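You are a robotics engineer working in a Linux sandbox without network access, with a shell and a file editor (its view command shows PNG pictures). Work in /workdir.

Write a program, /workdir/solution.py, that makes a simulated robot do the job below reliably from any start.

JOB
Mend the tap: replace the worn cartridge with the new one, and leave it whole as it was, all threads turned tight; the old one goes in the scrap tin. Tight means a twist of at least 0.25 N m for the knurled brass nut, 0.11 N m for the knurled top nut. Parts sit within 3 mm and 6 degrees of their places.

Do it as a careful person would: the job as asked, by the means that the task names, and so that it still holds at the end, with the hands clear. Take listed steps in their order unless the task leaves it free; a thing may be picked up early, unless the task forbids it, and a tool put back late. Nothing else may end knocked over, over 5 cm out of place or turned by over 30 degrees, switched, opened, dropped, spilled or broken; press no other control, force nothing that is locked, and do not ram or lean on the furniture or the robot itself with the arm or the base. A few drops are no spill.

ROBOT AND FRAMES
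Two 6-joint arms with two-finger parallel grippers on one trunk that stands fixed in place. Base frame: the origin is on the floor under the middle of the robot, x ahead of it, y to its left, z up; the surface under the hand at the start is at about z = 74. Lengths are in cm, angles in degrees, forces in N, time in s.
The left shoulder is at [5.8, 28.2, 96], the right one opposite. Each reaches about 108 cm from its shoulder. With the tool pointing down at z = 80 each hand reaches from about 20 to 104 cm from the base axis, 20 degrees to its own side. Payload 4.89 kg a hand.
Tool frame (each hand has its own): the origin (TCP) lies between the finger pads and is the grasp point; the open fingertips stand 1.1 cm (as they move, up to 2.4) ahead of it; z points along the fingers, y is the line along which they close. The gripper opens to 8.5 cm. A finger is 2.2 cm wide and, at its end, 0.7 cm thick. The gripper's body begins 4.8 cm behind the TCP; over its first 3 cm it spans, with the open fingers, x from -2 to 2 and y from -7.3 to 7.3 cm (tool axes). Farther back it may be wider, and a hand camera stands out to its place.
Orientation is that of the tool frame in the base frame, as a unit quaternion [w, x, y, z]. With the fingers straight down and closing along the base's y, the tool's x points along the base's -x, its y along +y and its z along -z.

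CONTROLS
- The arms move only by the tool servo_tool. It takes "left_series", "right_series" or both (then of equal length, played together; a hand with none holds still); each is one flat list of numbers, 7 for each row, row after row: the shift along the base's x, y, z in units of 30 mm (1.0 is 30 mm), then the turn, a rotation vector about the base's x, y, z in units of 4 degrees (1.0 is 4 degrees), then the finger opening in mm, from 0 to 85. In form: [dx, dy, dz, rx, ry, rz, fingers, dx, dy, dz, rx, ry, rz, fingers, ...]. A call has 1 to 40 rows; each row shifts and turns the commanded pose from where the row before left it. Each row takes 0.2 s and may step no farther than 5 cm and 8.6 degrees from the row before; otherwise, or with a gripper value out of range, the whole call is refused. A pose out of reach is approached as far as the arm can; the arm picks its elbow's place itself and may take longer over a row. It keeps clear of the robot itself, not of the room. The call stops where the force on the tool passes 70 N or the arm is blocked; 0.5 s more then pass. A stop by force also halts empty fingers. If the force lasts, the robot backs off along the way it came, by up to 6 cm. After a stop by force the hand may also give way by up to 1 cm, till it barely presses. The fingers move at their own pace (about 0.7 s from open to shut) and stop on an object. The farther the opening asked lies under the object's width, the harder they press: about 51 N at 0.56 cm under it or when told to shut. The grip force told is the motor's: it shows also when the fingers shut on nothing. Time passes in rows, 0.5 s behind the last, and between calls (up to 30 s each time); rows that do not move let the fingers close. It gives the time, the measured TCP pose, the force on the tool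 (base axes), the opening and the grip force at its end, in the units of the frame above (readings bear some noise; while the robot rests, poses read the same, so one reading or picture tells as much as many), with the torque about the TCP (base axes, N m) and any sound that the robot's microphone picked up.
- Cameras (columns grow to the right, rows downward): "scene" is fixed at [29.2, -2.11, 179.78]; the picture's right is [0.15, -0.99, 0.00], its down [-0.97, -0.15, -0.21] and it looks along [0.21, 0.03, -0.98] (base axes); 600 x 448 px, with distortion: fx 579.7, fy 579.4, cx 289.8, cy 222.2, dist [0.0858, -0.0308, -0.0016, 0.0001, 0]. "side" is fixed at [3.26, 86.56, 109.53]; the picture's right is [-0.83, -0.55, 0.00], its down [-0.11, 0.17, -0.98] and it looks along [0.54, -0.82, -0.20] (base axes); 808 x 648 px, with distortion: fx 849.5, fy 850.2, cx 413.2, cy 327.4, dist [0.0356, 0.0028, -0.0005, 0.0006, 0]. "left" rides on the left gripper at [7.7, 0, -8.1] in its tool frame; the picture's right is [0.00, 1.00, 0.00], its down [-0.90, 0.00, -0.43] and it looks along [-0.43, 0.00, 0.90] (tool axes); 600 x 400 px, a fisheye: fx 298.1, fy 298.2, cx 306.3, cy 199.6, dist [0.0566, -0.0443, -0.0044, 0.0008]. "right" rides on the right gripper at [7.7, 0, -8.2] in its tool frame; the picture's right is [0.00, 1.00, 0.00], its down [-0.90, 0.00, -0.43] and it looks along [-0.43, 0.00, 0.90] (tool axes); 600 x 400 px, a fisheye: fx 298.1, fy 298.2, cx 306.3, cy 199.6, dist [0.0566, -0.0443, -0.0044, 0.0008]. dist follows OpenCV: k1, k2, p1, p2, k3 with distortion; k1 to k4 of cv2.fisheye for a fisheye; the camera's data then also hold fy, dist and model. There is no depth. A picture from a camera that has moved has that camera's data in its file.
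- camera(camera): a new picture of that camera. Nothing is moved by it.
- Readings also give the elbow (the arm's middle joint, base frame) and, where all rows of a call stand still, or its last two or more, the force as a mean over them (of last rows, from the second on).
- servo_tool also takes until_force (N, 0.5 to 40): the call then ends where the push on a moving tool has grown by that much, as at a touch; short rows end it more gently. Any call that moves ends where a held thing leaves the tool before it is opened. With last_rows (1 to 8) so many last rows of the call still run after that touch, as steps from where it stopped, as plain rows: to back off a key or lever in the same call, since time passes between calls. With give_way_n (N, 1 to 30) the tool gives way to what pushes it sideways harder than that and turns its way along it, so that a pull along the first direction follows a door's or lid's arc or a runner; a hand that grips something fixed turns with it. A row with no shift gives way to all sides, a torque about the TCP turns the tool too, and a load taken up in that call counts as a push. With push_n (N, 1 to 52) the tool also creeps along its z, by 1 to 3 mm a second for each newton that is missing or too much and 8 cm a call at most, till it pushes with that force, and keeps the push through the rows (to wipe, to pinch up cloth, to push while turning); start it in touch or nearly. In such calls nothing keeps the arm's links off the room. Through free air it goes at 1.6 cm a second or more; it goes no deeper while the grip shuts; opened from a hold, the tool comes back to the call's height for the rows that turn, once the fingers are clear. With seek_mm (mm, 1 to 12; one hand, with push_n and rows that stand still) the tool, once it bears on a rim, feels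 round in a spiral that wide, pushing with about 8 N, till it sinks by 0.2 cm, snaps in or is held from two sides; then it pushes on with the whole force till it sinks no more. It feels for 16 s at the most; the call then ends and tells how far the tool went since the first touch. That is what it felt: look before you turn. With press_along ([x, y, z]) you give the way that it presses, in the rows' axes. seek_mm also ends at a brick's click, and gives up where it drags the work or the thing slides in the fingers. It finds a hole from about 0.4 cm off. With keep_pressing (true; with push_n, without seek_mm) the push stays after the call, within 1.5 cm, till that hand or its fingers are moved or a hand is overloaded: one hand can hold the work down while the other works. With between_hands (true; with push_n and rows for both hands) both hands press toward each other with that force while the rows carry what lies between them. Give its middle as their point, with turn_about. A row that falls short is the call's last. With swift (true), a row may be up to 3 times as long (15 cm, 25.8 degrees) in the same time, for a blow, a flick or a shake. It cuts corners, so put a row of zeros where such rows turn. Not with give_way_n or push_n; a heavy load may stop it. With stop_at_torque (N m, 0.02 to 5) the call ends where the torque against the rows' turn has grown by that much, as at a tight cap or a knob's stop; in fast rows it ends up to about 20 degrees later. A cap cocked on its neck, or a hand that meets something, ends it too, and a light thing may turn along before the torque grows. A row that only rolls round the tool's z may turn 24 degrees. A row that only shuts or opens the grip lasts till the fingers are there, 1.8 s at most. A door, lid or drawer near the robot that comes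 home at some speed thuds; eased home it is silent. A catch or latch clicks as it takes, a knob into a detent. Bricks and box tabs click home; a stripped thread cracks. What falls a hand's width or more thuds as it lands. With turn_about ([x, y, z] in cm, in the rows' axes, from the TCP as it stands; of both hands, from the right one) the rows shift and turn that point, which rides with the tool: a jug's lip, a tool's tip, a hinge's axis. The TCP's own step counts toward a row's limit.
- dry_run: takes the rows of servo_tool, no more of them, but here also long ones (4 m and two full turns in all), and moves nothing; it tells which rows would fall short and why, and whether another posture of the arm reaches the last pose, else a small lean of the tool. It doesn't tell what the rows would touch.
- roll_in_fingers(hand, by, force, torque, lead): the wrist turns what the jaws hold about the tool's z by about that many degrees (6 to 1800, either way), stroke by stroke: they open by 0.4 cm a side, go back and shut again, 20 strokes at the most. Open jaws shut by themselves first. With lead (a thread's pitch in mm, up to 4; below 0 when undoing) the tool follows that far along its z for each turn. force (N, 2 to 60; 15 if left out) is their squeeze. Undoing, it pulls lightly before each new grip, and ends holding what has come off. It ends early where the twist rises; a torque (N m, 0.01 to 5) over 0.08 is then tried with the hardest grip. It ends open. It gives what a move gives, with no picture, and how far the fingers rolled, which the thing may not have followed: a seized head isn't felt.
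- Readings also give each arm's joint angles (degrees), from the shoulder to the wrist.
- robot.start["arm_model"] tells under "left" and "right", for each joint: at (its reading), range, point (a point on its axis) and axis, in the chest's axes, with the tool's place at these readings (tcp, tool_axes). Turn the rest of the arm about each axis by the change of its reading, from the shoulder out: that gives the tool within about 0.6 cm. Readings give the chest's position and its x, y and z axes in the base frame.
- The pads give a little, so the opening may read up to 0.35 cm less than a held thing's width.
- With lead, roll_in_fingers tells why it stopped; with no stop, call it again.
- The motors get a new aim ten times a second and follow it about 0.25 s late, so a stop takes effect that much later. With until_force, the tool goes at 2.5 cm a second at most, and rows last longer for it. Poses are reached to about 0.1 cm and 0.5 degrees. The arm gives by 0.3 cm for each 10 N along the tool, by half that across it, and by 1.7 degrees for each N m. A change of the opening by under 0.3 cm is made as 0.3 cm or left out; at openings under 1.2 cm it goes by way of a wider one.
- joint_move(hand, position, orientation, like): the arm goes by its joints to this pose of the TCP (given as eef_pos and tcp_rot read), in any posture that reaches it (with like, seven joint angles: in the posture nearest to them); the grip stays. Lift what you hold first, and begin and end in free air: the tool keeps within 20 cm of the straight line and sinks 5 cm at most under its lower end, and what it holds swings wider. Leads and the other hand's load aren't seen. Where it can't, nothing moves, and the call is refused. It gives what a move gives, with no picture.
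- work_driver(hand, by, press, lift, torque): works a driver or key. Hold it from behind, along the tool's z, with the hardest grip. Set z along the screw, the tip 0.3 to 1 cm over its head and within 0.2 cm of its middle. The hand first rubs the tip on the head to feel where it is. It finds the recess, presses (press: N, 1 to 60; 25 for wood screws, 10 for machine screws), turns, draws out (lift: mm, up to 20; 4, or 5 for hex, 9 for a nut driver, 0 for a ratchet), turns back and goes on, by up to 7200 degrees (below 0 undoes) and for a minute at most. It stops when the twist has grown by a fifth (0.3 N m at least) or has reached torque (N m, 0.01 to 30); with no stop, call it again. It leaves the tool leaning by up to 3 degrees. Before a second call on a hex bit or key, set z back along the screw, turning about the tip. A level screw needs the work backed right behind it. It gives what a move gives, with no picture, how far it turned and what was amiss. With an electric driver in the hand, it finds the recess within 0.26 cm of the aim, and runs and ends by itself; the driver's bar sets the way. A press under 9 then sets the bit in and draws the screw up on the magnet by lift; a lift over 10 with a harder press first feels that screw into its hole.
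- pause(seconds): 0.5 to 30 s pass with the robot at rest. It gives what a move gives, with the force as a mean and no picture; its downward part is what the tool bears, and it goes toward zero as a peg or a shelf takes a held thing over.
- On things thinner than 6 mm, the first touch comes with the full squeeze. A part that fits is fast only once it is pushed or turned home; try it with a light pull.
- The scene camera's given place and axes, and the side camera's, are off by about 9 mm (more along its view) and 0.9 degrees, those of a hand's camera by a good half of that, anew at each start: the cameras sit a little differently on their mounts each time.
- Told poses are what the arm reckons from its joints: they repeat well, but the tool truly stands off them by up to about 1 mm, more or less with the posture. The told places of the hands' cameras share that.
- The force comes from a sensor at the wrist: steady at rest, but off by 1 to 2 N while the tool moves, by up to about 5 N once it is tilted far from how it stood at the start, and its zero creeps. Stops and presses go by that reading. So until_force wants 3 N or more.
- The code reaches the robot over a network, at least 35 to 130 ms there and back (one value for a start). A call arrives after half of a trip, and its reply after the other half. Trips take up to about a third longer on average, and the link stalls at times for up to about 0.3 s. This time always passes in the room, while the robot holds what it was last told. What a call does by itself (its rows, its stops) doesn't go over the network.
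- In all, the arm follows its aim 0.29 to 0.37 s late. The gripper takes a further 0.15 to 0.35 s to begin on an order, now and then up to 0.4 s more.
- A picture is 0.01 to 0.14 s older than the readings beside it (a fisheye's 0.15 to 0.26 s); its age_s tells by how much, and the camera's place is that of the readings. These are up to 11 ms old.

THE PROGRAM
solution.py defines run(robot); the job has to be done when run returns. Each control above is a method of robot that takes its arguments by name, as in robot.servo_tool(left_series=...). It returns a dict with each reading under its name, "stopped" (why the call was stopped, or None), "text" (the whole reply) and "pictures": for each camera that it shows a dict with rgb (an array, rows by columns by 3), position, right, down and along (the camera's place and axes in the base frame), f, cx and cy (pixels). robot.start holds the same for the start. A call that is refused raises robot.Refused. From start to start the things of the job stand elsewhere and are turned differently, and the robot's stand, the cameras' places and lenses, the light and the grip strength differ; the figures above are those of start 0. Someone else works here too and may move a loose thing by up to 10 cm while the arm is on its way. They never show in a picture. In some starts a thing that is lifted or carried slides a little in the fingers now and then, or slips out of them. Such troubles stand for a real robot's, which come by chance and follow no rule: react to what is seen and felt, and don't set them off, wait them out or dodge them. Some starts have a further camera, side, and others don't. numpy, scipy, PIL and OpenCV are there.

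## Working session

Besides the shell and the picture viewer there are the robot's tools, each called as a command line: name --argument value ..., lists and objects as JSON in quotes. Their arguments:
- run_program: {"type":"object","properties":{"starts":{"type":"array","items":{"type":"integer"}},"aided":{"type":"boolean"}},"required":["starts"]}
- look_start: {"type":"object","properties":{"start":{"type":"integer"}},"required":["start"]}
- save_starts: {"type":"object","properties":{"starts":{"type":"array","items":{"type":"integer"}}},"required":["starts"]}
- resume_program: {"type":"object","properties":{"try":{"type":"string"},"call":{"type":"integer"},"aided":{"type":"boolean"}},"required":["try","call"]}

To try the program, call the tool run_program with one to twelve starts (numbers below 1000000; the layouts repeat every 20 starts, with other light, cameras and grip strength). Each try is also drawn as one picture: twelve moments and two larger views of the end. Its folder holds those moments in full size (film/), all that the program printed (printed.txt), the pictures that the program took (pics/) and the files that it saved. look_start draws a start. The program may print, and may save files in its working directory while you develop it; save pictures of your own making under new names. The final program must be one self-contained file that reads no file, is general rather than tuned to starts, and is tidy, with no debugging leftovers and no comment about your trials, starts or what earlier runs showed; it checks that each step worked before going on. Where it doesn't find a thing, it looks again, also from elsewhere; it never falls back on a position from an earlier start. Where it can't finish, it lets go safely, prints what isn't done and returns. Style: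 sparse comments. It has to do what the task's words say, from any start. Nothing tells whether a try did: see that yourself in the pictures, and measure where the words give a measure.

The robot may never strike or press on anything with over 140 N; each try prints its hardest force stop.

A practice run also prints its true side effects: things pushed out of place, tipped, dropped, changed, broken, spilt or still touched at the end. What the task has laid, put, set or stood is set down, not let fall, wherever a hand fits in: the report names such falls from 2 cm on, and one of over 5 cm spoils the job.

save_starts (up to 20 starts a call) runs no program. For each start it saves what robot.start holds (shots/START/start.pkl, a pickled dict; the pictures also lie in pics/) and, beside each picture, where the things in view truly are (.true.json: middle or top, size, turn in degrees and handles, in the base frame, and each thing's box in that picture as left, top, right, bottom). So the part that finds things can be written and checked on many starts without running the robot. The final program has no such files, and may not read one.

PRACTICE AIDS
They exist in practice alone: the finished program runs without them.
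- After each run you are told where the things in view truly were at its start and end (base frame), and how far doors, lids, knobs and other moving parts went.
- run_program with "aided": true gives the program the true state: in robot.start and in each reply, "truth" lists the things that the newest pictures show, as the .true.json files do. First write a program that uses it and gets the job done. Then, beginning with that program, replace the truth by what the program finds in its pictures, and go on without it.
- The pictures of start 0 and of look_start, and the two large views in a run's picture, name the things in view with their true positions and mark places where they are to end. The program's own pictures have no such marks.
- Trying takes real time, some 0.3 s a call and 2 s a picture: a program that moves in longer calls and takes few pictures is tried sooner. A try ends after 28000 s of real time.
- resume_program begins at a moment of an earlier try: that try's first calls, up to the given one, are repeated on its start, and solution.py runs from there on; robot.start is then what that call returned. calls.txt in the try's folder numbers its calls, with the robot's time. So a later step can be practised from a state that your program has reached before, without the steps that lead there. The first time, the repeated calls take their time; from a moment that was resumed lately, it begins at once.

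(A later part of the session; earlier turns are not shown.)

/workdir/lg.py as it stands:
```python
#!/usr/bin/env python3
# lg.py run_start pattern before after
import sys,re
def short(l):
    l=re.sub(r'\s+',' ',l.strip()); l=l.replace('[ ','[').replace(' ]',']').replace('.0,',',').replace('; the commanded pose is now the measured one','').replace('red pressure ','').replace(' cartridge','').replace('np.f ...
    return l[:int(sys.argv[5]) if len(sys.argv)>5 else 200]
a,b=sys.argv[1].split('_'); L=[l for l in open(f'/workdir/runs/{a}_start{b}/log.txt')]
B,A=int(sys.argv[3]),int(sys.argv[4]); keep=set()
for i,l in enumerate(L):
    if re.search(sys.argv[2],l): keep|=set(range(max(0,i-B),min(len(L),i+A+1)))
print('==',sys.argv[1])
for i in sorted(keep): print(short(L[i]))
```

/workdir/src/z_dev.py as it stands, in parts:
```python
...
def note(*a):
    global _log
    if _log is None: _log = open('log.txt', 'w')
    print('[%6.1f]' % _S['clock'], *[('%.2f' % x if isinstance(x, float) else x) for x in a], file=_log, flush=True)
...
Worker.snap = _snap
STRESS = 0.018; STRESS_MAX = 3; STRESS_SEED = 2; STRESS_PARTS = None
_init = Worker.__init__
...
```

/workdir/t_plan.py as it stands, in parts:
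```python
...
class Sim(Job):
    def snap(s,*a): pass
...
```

```bash
cd /workdir && for s in 140 141 143 145 146 148 150 152 158; do python3 lg.py 026_$s 'INJECT|SETBACK|inspect|drag|rearrange|flip|perched|FAILED|!!' 0 0 150 | awk '{print}' | grep -v 'left the tool' | head -42; done | cut -c1-150 | sed -e 's/(\[/[/g' -e 's/\])/]/g' -e 's/(\(-\?[0-9]*\)\.[0-9]*))/\1/' | head -190
```

```text
== 026_140
[208.4] !! ['heard: pop'] [58. 3. 86.35 30.27 0.11] 5.44 [-0.4 -0.1 -1.]
[351.6] INJECT pressure ring [4.52 -7.98 6.04 120.1 0.17]
[351.6] SETBACK it slipped out of the fingers
[378.3] inspect pressure ring [61.73 -5.51 74.] ([61.67, -5.46, 73.97], [-0.01, -0.01, 1.], -1 0.69
[405.9] !! ['heard: thud'] [53.77 -9.24 89.84 25.41 0.05] 2.95 [-0.4 0.3 -0.4]
[405.9] INJECT worn [-4.21 -12.25 15.84 25.41 0.05]
[405.9] SETBACK it slipped out of the fingers
[437.9] inspect worn [52.22 -15.72 74.35] ([54.46, -13.32, 76.16], [-0.71, -0.71, 0.], 131 0.43
[465.9] inspect new [46.2 0.4 74.] ([46.2 , 0.4 , 74.09], [-0.01, -0.01, 1.], 0 0.49
[465.9] rearrange new 0 [45.89 0.08 81.23 -135. -15.] [[-1.19, -1.19, 6.28]] [68.28 3.65 81.23 -120. -15.]
[488.1] INJECT new [-12.72 -3.53 10.51 -135.05 -15.05]
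[488.1] SETBACK it slipped out of the fingers
[513.7] inspect new [46.18 0.37 74.] ([46.1 , 0.43, 74.07], [0. , -0.02, 1.], 0 0.50
[533.9] inspect new [46.1 0.37 74.] ([46.13, 0.4 , 74.11], [-0.01, -0.01, 1.], -0 0.49
[533.9] rearrange new 0 [45.81 0.06 81.23 -135. -15.] [[-1.19, -1.19, 6.28]] [68.28 3.65 81.23 -120. -15.]
[579.7] inspect new [68.48 4.01 74.] ([68.61, 4.01, 74.02], [-0.02, -0.01, 1.], 13 0.51
[854.5] !! ['heard: snap'] [58.02 3.08 87.13 30.02 0.52] 2.92 [-4.58 -3.05 28.84]
== 026_141
[206.9] !! ['heard: pop'] [83.04 -7.06 86.39 15.06 0.03] 5.44 [0.1 0. -0.6]
[428.4] inspect new [93.82 -7.18 74.04] ([93.81, -7.22, 74.16], [-0.01, 0. , 1.], -0 0.52
[428.4] rearrange new 0 [93.56 -7.57 81.27 -120. -15.] [(0, 0, 6.5)] [75.31 8.6 81.27 -120. -15.]
[450.3] !! ['heard: thud'] [91.04 -7.7 91.74 -119.69 -14.98] 2.88 [-0.2 -0.1 -0.5]
[450.3] INJECT new [8.03 -0.65 17.7 -119.69 -14.98]
[450.3] SETBACK it slipped out of the fingers
[474.6] inspect new [98.21 -3.01 74.04] ([99.54, -5.99, 75.69], [-0.46, 0.89, 0.02], -7 0.60
[480.7] inspect new [98.02 -3.06 74.04] ([99.58, -5.98, 75.63], [-0.46, 0.89, 0.01], 9 0.61
[480.7] drag new [97.43 -4.26 80.01 15. 20.] [-5.66 -5.66 0.]
[517.1] inspect new [92.42 -8.7 74.04] ([90.63, -4.25, 75.72], [0. , -1. , 0.01], 19 0.16
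[517.1] SETBACK the new is not where it was
[550.6] inspect new [97.83 -3.48 74.04] ([99.22, -6.48, 75.73], [-0.45, 0.89, 0.], 18 0.58
[568.4] inspect new [97.73 -3.53 74.04] ([99.21, -6.47, 75.74], [-0.46, 0.89, 0.01], 24 0.59
[568.4] drag new [97.09 -3.66 80.13 15. 20.] [-4. -6.93 0.]
[607.8] inspect new [93.71 -10.46 74.04] ([94.13, -12.28, 76.5], [0.16, 0.98, -0.15], 122 0.17
[607.8] SETBACK the new is not where it was
[639.9] inspect new [93.71 -10.46 74.04] ([94.08, -12.29, 76.47], [0.16, 0.97, -0.15], 100 0.17
[651.2] inspect new [98.61 -5.45 74.04] ([99.55, -6.8 , 75.7], [-0.45, 0.89, 0.01], 18 0.57
[657.2] inspect new [98.06 -3.86 74.04] ([99.55, -6.89, 75.79], [-0.45, 0.89, 0.], 25 0.58
[657.2] drag new [97.41 -4.08 80.17 15. 20.] [-5.66 -5.66 0.]
[694.5] inspect new [92.41 -9.59 74.04] ([90.62, -14.03, 76.], [0.08, 1. , 0.01], -169 0.16
[694.5] SETBACK the new is not where it was
[728.2] inspect new [92.41 -9.59 74.04] ([92.51, -14.02, 74.61], [-0.45, 0.89, 0.02], -147 0.15
[739.5] inspect new [98.61 -5.65 74.04] ([99.48, -7.11, 75.75], [-0.43, 0.9 , 0.01], 19 0.58
[745.5] inspect new [98.07 -4.12 74.04] ([99.55, -7.05, 75.67], [-0.43, 0.9 , 0.01], 11 0.58
[745.5] drag new [97.43 -4.26 80.1 15. 20.] [-5.66 -5.66 0.]
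[782.0] inspect new [92.47 -9.73 74.04] ([91.24, -14.43, 75.75], [-0.13, 0.99, -0.01], 25 0.15
[782.0] SETBACK the new is not where it was
[806.3] inspect new [99.12 -6.62 74.04] ([99.29, -7.46, 75.65], [-0.4 , 0.91, 0.01], 14 0.57
[812.2] inspect new [97.96 -4.45 74.04] ([99.3 , -7.43, 75.62], [-0.41, 0.91, 0.02], 7 0.59
[812.2] drag new [97.28 -4.61 80.07 15. 20.] [-5.66 -5.66 0.]
[848.5] inspect new [92.3 -10.08 74.04] ([91.07, -14.71, 75.67], [-0.04, 1. , 0.02], -39 0.15
[848.5] SETBACK the new is not where it was
[874.7] inspect new [98.81 -7.18 74.04] ([97.36, -3.97, 75.74], [0.39, -0.92, -0.01], 14 0.34
[883.0] inspect new [98.64 -7.01 74.04] ([99.07, -7.88, 75.67], [-0.4 , 0.92, 0.01], 16 0.58
[883.0] drag new [97.04 -4.81 80.08 0. 20.] [-5.66 -5.66 0.]
[918.9] inspect new [92.1 -10.51 74.04] ([91.43, -14.77, 75.59], [-0.35, 0.94, 0.02], 12 0.15
[918.9] SETBACK the new is not where it was
[918.9] FAILED too many setbacks
== 026_143
[222.7] !! ['heard: pop'] [83.02 7.97 86.3 15.06 -0.26] 5.45 [0.3 0.3 -0.1]
[514.6] !! ['heard: thud'] [79.59 27.69 91.17 23.54 0.29] 3.80 [1.2 0.1 0.]
[514.6] INJECT pressure ring [-3.4 19.73 17.2 23.54 0.29]
[514.6] SETBACK it slipped out of the fingers
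[541.1] inspect pressure ring [80.08 31.04 73.97] ([80.05, 31.12, 73.98], [-0.01, 0. , 1.], -1 0.66
[553.4] SETBACK the fingers met something on the way to a part
[579.5] INJECT pressure ring [-2.98 23.2 8.02 -59.85 -0.13]
[579.5] SETBACK it slipped out of the fingers
[604.1] inspect pressure ring [83. -6.78 74.32] ([83.42, -7.42, 75.66], [-1. , -0. , 0.04], -52 0.41
[623.4] inspect pressure ring [80.04 31.14 73.97] ([80.17, 31.17, 73.96], [-0.02, 0. , 1.], 0 0.67
[800.8] INJECT dome [-8.99 -6.48 6.94 60. -0.06]
[800.8] SETBACK it slipped out of the fingers
[826.2] inspect dome [74.01 1.49 73.97] ([73.68, 1.64, 73.99], [0., 0., 1.], 1 0.60
[861.6] !! ['heard: snap'] [82.96 7.95 87.13 15.06 0.23] 2.87 [-4.7 2.38 27.03]
== 026_145
[155.2] !! ['heard: thud'] [77.28 15.49 86.18 75.14 -0.23] 3.04 [-0.5 0.4 0.3]
[155.2] INJECT top nut [-5.66 7.53 12.24 75.14 -0.23]
[155.2] SETBACK it slipped out of the fingers
[181.2] inspect top nut [77.16 35.12 73.94] ([77.18, 35.13, 73.9], [-0.06, -0.02, 1.], -0 0.56
[237.6] !! ['heard: pop'] [82.91 7.99 86.28 15.29 -0.24] 5.44 [-0.8 0.2 -0.8]
[241.4] !! ['heard: thud'] [77.66 4.18 90.14 41.33 0.3] 5.92 [-0.3 0.5 0.8]
[241.4] INJECT dome [-5.28 -3.78 16.2 41.33 0.3]
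[241.4] SETBACK it slipped out of the fingers
[265.4] perched dome ([83.38, 7.72, 81.87], (5.222761150129082), 172 0.34
[303.5] inspect dome [78.82 10.84 73.94] ([80.79, 10.75, 76.54], [-0.98, 0.2 , 0.01], -96 0.24
[350.1] inspect dome [91.93 26.14 73.94] ([91.89, 29.31, 75.58], [0.88, -0.43, 0.19], 67 0.43
[352.1] inspect dome [93.23 28.64 73.94] ([92.22, 29.94, 75.76], [0.87, -0.43, 0.23], 66 0.34
[352.1] SETBACK the hand cannot get at the dome
[365.6] inspect dome [93.54 29.28 73.94] ([92.03, 29.68, 75.93], [0.89, -0.4 , 0.23], 68 0.34
[377.3] inspect dome [93.54 29.28 73.94] ([91.98, 29.68, 75.9], [0.89, -0.4 , 0.22], 68 0.43
[379.2] inspect dome [93.34 29.07 73.94] ([92.11, 29.75, 75.92], [0.87, -0.43, 0.23], 67 0.34
[379.2] SETBACK the hand cannot get at the dome
[392.7] inspect dome [93.44 29.1 73.94] ([91.89, 29.54, 76.23], [0.89, -0.42, 0.19], 67 0.44
[394.6] inspect dome [93.25 28.9 73.94] ([91.97, 29.46, 76.26], [0.85, -0.48, 0.23], 64 0.34
[394.6] SETBACK the hand cannot get at the dome
[408.4] inspect dome [93.27 28.74 73.94] ([91.74, 29.25, 76.22], [0.89, -0.39, 0.21], 69 0.43
[410.3] inspect dome [93.11 28.64 73.94] ([91.91, 29.51, 75.96], [0.9 , -0.41, 0.18], 65 0.43
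[410.3] SETBACK the hand cannot get at the dome
[424.0] inspect dome [93.27 28.9 73.94] ([92.17, 29.88, 75.69], [0.89, -0.41, 0.2], 61 0.43
[425.9] inspect dome [93.53 29.26 73.94] ([92.51, 30.35, 75.22], [0.88, -0.42, 0.23], 56 0.35
[425.9] SETBACK the hand cannot get at the dome
[434.9] inspect dome [93.85 29.71 73.94] None 0
[443.8] inspect dome [93.85 29.71 73.94] None 0
[504.1] inspect dome [91.08 25.2 73.94] ([92.19, 29.83, 75.41], [0.88, -0.46, 0.13], 63 0.44
[506.3] inspect dome [93.53 29.13 73.94] ([92.32, 30.22, 75.5], [0.9, -0.4, 0.2], 67 0.44
[506.3] SETBACK the hand cannot get at the dome
[506.3] FAILED too many setbacks
== 026_146
[153.4] INJECT top nut [6. -9.48 6.01 119.9 -0.06]
[153.4] SETBACK it slipped out of the fingers
[181.4] inspect top nut [88.15 -10.23 73.96] ([88.14, -10.23, 73.91], [-0.02, -0.02, 1.], 2 0.62
[239.5] !! ['heard: pop'] [83.05 -1.95 86.36 15.17 -0.08] 5.43 [-0.2 -0.3 0.3]
[240.8] INJECT dome [0.01 0.01 15.97 15.17 0.03]
[240.8] SETBACK it slipped out of the fingers
[263.6] perched dome ([82.99, -1.95, 81.96], (1.642307111908768), 177 0.51
[378.6] INJECT brass nut [-0.03 -0.02 17.18 119.74 -0.02]
[378.6] SETBACK it slipped out of the fingers
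[402.8] perched brass nut ([83.03, -1.94, 82.33], (1.1290504835488162), -179 0.53
[762.3] SETBACK the brass nut does not go on
[943.3] !! ['heard: snap'] [83.06 -1.88 87.08 14.95 0.67] 2.97 [-3.55 -2.7 28.08]
== 026_148
[223.1] !! ['heard: pop'] [68.03 8. 86.32 15.06 0.05] 5.43 [0.6 -0.2 -0.7]
[451.0] INJECT new [-6.73 5.25 15.87 4.58 -0.33]
[451.0] SETBACK it slipped out of the fingers
[485.1] inspect new [56.22 15.48 73.99] ([59.32, 14.39, 75.69], [-0.94, 0.35, 0.01], 66 0.52
[506.7] inspect new [56.23 15.52 73.99] ([59.3 , 14.39, 75.74], [-0.94, 0.34, 0.], 68 0.52
[506.7] rearrange new 0 [56.7 15.34 76.56 159.98 -45.] [(0, 0, 6.5)] [63.08 17.2 76.76 -60. 44.85]
[549.5] inspect new [63.49 16.5 73.99] ([63.43, 16.46, 74.09], [-0.01, -0.01, 1.], 1 0.44
[626.9] SETBACK the pressure ring is not in the fingers as it should be
[655.2] inspect pressure ring [56.73 7.76 73.99] ([56.7 , 7.76, 73.98], [-0. , 0.01, 1.], 3 0.65
[673.7] inspect pressure ring [56.7 7.76 73.99] ([56.72, 7.76, 73.95], [-0. , 0.01, 1.], 0 0.65
[673.7] rearrange pressure ring 0 [56.32 7.66 76.67 15. 15.] [(0, 0, 0.6), ((-5.79555495773441), (-1.5529142706151249), 0.6), ((-5.79555495773441), (-
[715.5] inspect pressure ring [60.49 15. 73.99] ([60.45, 15.09, 73.94], [0. , 0.01, 1.], 179 0.65
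[920.3] !! ['heard: snap'] [68.06 8. 87.02 0.12 0.46] 3.51 [-2.64 -2.66 28.37]
[951.7] SETBACK it slipped out of the fingers
[987.5] inspect handle [78.31 8.22 73.99] ([78.2 , 5.67, 73.99], [0.02, 0.02, 1.], 89 0.51
== 026_150
[231.0] !! ['heard: pop'] [73.1 13.01 86.38 14.93 0.36] 5.45 [-0.4 0.3 -0.6]
[712.4] !! ['heard: snap'] [73.08 13.09 87.18 14.93 0.68] 2.97 [-2.14 -1.75 28.24]
[740.6] SETBACK it slipped out of the fingers
[768.0] inspect handle [80.9 -4.19 74.04] ([82.28, -2.11, 74.03], [-0.01, -0. , 1.], -128 0.54
== 026_152
[155.1] INJECT top nut [-6.04 -11. 6.03 119.9 0.1]
[155.1] SETBACK it slipped out of the fingers
[181.8] inspect top nut [77.4 -7.31 74.05] ([77.48, -7.38, 74.02], [-0.03, -0.02, 1.], -0 0.57
[238.9] !! ['heard: pop'] [82.98 3.04 86.36 14.95 0.01] 5.44 [-0.9 -0.1 -1.5]
[423.0] INJECT worn [-5.08 7.68 19.12 -7.45 -0.21]
[423.0] SETBACK it slipped out of the fingers
[443.6] inspect worn [94.99 10.65 74.05] ([92.3 , 12.67, 75.83], [0.81, -0.59, 0.05], -163 0.47
[445.9] inspect worn [94.96 10.73 74.05] ([92.86, 12.96, 75.15], [0.78, -0.62, 0.1], -148 0.47
[445.9] drag worn [94.14 9.87 79.78 -135. -40.] [-2.5 -4.33 0.]
[478.0] inspect worn [92.92 6.59 74.05] ([89.62, 9.13, 76.7], [0.55, -0.83, -0.11], -79 0.26
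[478.0] SETBACK the worn is not where it was
[492.7] inspect worn [92.92 6.59 74.05] ([89.96, 9.06, 74.85], [0.49, -0.87, 0.01], -151 0.24
[508.1] perched worn ([82.94, 3.01, 78.45], (1.5382663502860938), -177 0.28
[537.1] inspect worn [94.34 10.19 74.05] ([92.04, 12.24, 75.6], [0.8 , -0.59, 0.1], -135 0.45
[539.4] inspect worn [94.67 10.28 74.05] ([91.96, 12.18, 75.74], [0.81, -0.58, 0.07], -147 0.48
[539.4] drag worn [93.5 9.32 80.27 -135. -40.] [-1.29 -4.83 0.]
[571.4] inspect worn [93.35 5.44 74.05] ([90.48, 9.47, 75.56], [0.76, -0.61, 0.21], -166 0.30
[571.4] drag worn [92.6 6.85 80.81 -165. -20.] [0. -2.5 0.]
[601.1] inspect worn [93. 4.97 74.05] ([94.93, 9.8 , 75.84], [-0.03, -1. , -0.], -2 0.24
[601.1] SETBACK the worn is not where it was
[622.2] inspect worn [93.62 8.53 74.05] ([90.9 , 10.44, 75.67], [0.81, -0.59, 0.], -128 0.45
[624.6] inspect worn [93.58 8.51 74.05] ([90.94, 10.49, 75.62], [0.81, -0.59, 0.01], 100 0.45
[624.6] drag worn [92.89 8.16 80.04 -150. -20.] [-0.65 -2.41 0.]
[656.9] inspect worn [92.96 6.13 74.05] ([90.98, 9.95, 75.67], [0.81, -0.58, -0.], 52 0.49
[656.9] drag worn [93. 7.67 80.05 -150. -20.] [-1.25 -2.17 0.]
[687.9] inspect worn [92.41 5.86 74.05] ([90.78, 9.47, 75.72], [0.81, -0.59, 0.01], 65 0.44
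[687.9] drag worn [92.69 7.37 80.12 -165. -20.] [-0.65 -2.41 0.]
[716.9] inspect worn [92.81 5.12 74.05] ([91.01, 8.99, 75.5], [0.8 , -0.6 , 0.01], 126 0.45
[716.9] drag worn [92.84 6.8 79.92 -165. -20.] [-1.25 -2.17 0.]
[751.9] inspect worn [92.4 4.83 74.05] ([90.49, 8.48, 75.82], [0.81, -0.58, -0.01], 29 0.45
[751.9] drag worn [92.39 6.57 80.17 -180. -20.] [0. -2.5 0.]
[785.5] inspect worn [93.17 4.05 74.05] ([96.4 , 6.53, 75.89], [-0.87, -0.2 , 0.44], 8 0.29
[785.5] rearrange worn 0 [94.29 6.05 77.58 -167.41 -30.] [(0, 0, 6.5)] [71.49 7.38 77.08 -90. 33.59]
[801.8] SETBACK the fingers met something on the way to a part
[822.5] inspect worn [94.82 7.74 74.05] ([92.32, 9.79, 75.69], [0.81, -0.59, 0.], -127 0.51
[824.7] inspect worn [94.98 7.83 74.05] ([92.29, 9.72, 75.69], [0.81, -0.59, 0.01], -128 0.50
[824.7] drag worn [93.91 7.71 80.09 -150. -20.] [-1.77 -1.77 0.]
[851.9] inspect worn [93.2 6.02 74.05] ([91.95, 9.42, 75.7], [0.81, -0.59, 0.01], 63 0.52
[851.9] drag worn [93.95 7.13 80.11 -150. -20.] [-1.77 -1.77 0.]
[880.9] inspect worn [92.85 5.7 74.05] ([91.62, 9.19, 75.7], [0.8 , -0.59, 0.01], 55 0.48
[880.9] drag worn [93.43 6.96 80.1 -165. -20.] [-1.25 -2.17 0.]
== 026_158
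[205.1] !! ['heard: pop'] [82.98 -7.02 86.33 15.17 -0.1] 5.43 [-0.5 0.7 0.5]
[353.7] !! ['heard: thud'] [86.76 -17.05 92.14 22.49 0.16] 3.80 [-0.3 1.6 0.6]
[353.7] INJECT pressure ring [3.75 -10.03 18.19 22.49 0.16]
[353.7] SETBACK it slipped out of the fingers
[378.7] inspect pressure ring [82.68 -16.06 73.95] ([82.65, -16.07, 73.94], [0.03, 0. , 1.], 0 0.60
[449.7] INJECT new [-2.9 -1.99 19.13 66.17 -0.25]
[449.7] SETBACK it slipped out of the fingers
```

```bash
cd /workdir && cat > fin.sh <<'E'
#!/bin/sh
cd /workdir; cat src/a_base.py src/b_see.py src/b2_fit.py src/c_arm.py src/d_bench.py src/e_job.py | grep -v '# DEV$' > solution.py
python3 -m pyflakes solution.py; python3 -c "import solution"; wc -l solution.py; grep -n 'note(\|snap(\|DEV' solution.py
E
chmod +x fin.sh; ./fin.sh; cp -r src src_v2; sed -i 's/^STRESS = 0.018/STRESS = 0.0/' src/z_dev.py
(nohup python3 t_plan.py 10 22 > p10.txt 2>&1 &) ; (nohup python3 t_plan.py 11 22 > p11.txt 2>&1 &); sleep 2
```

```text
1720 solution.py
python3.13: No module named pyflakes
```

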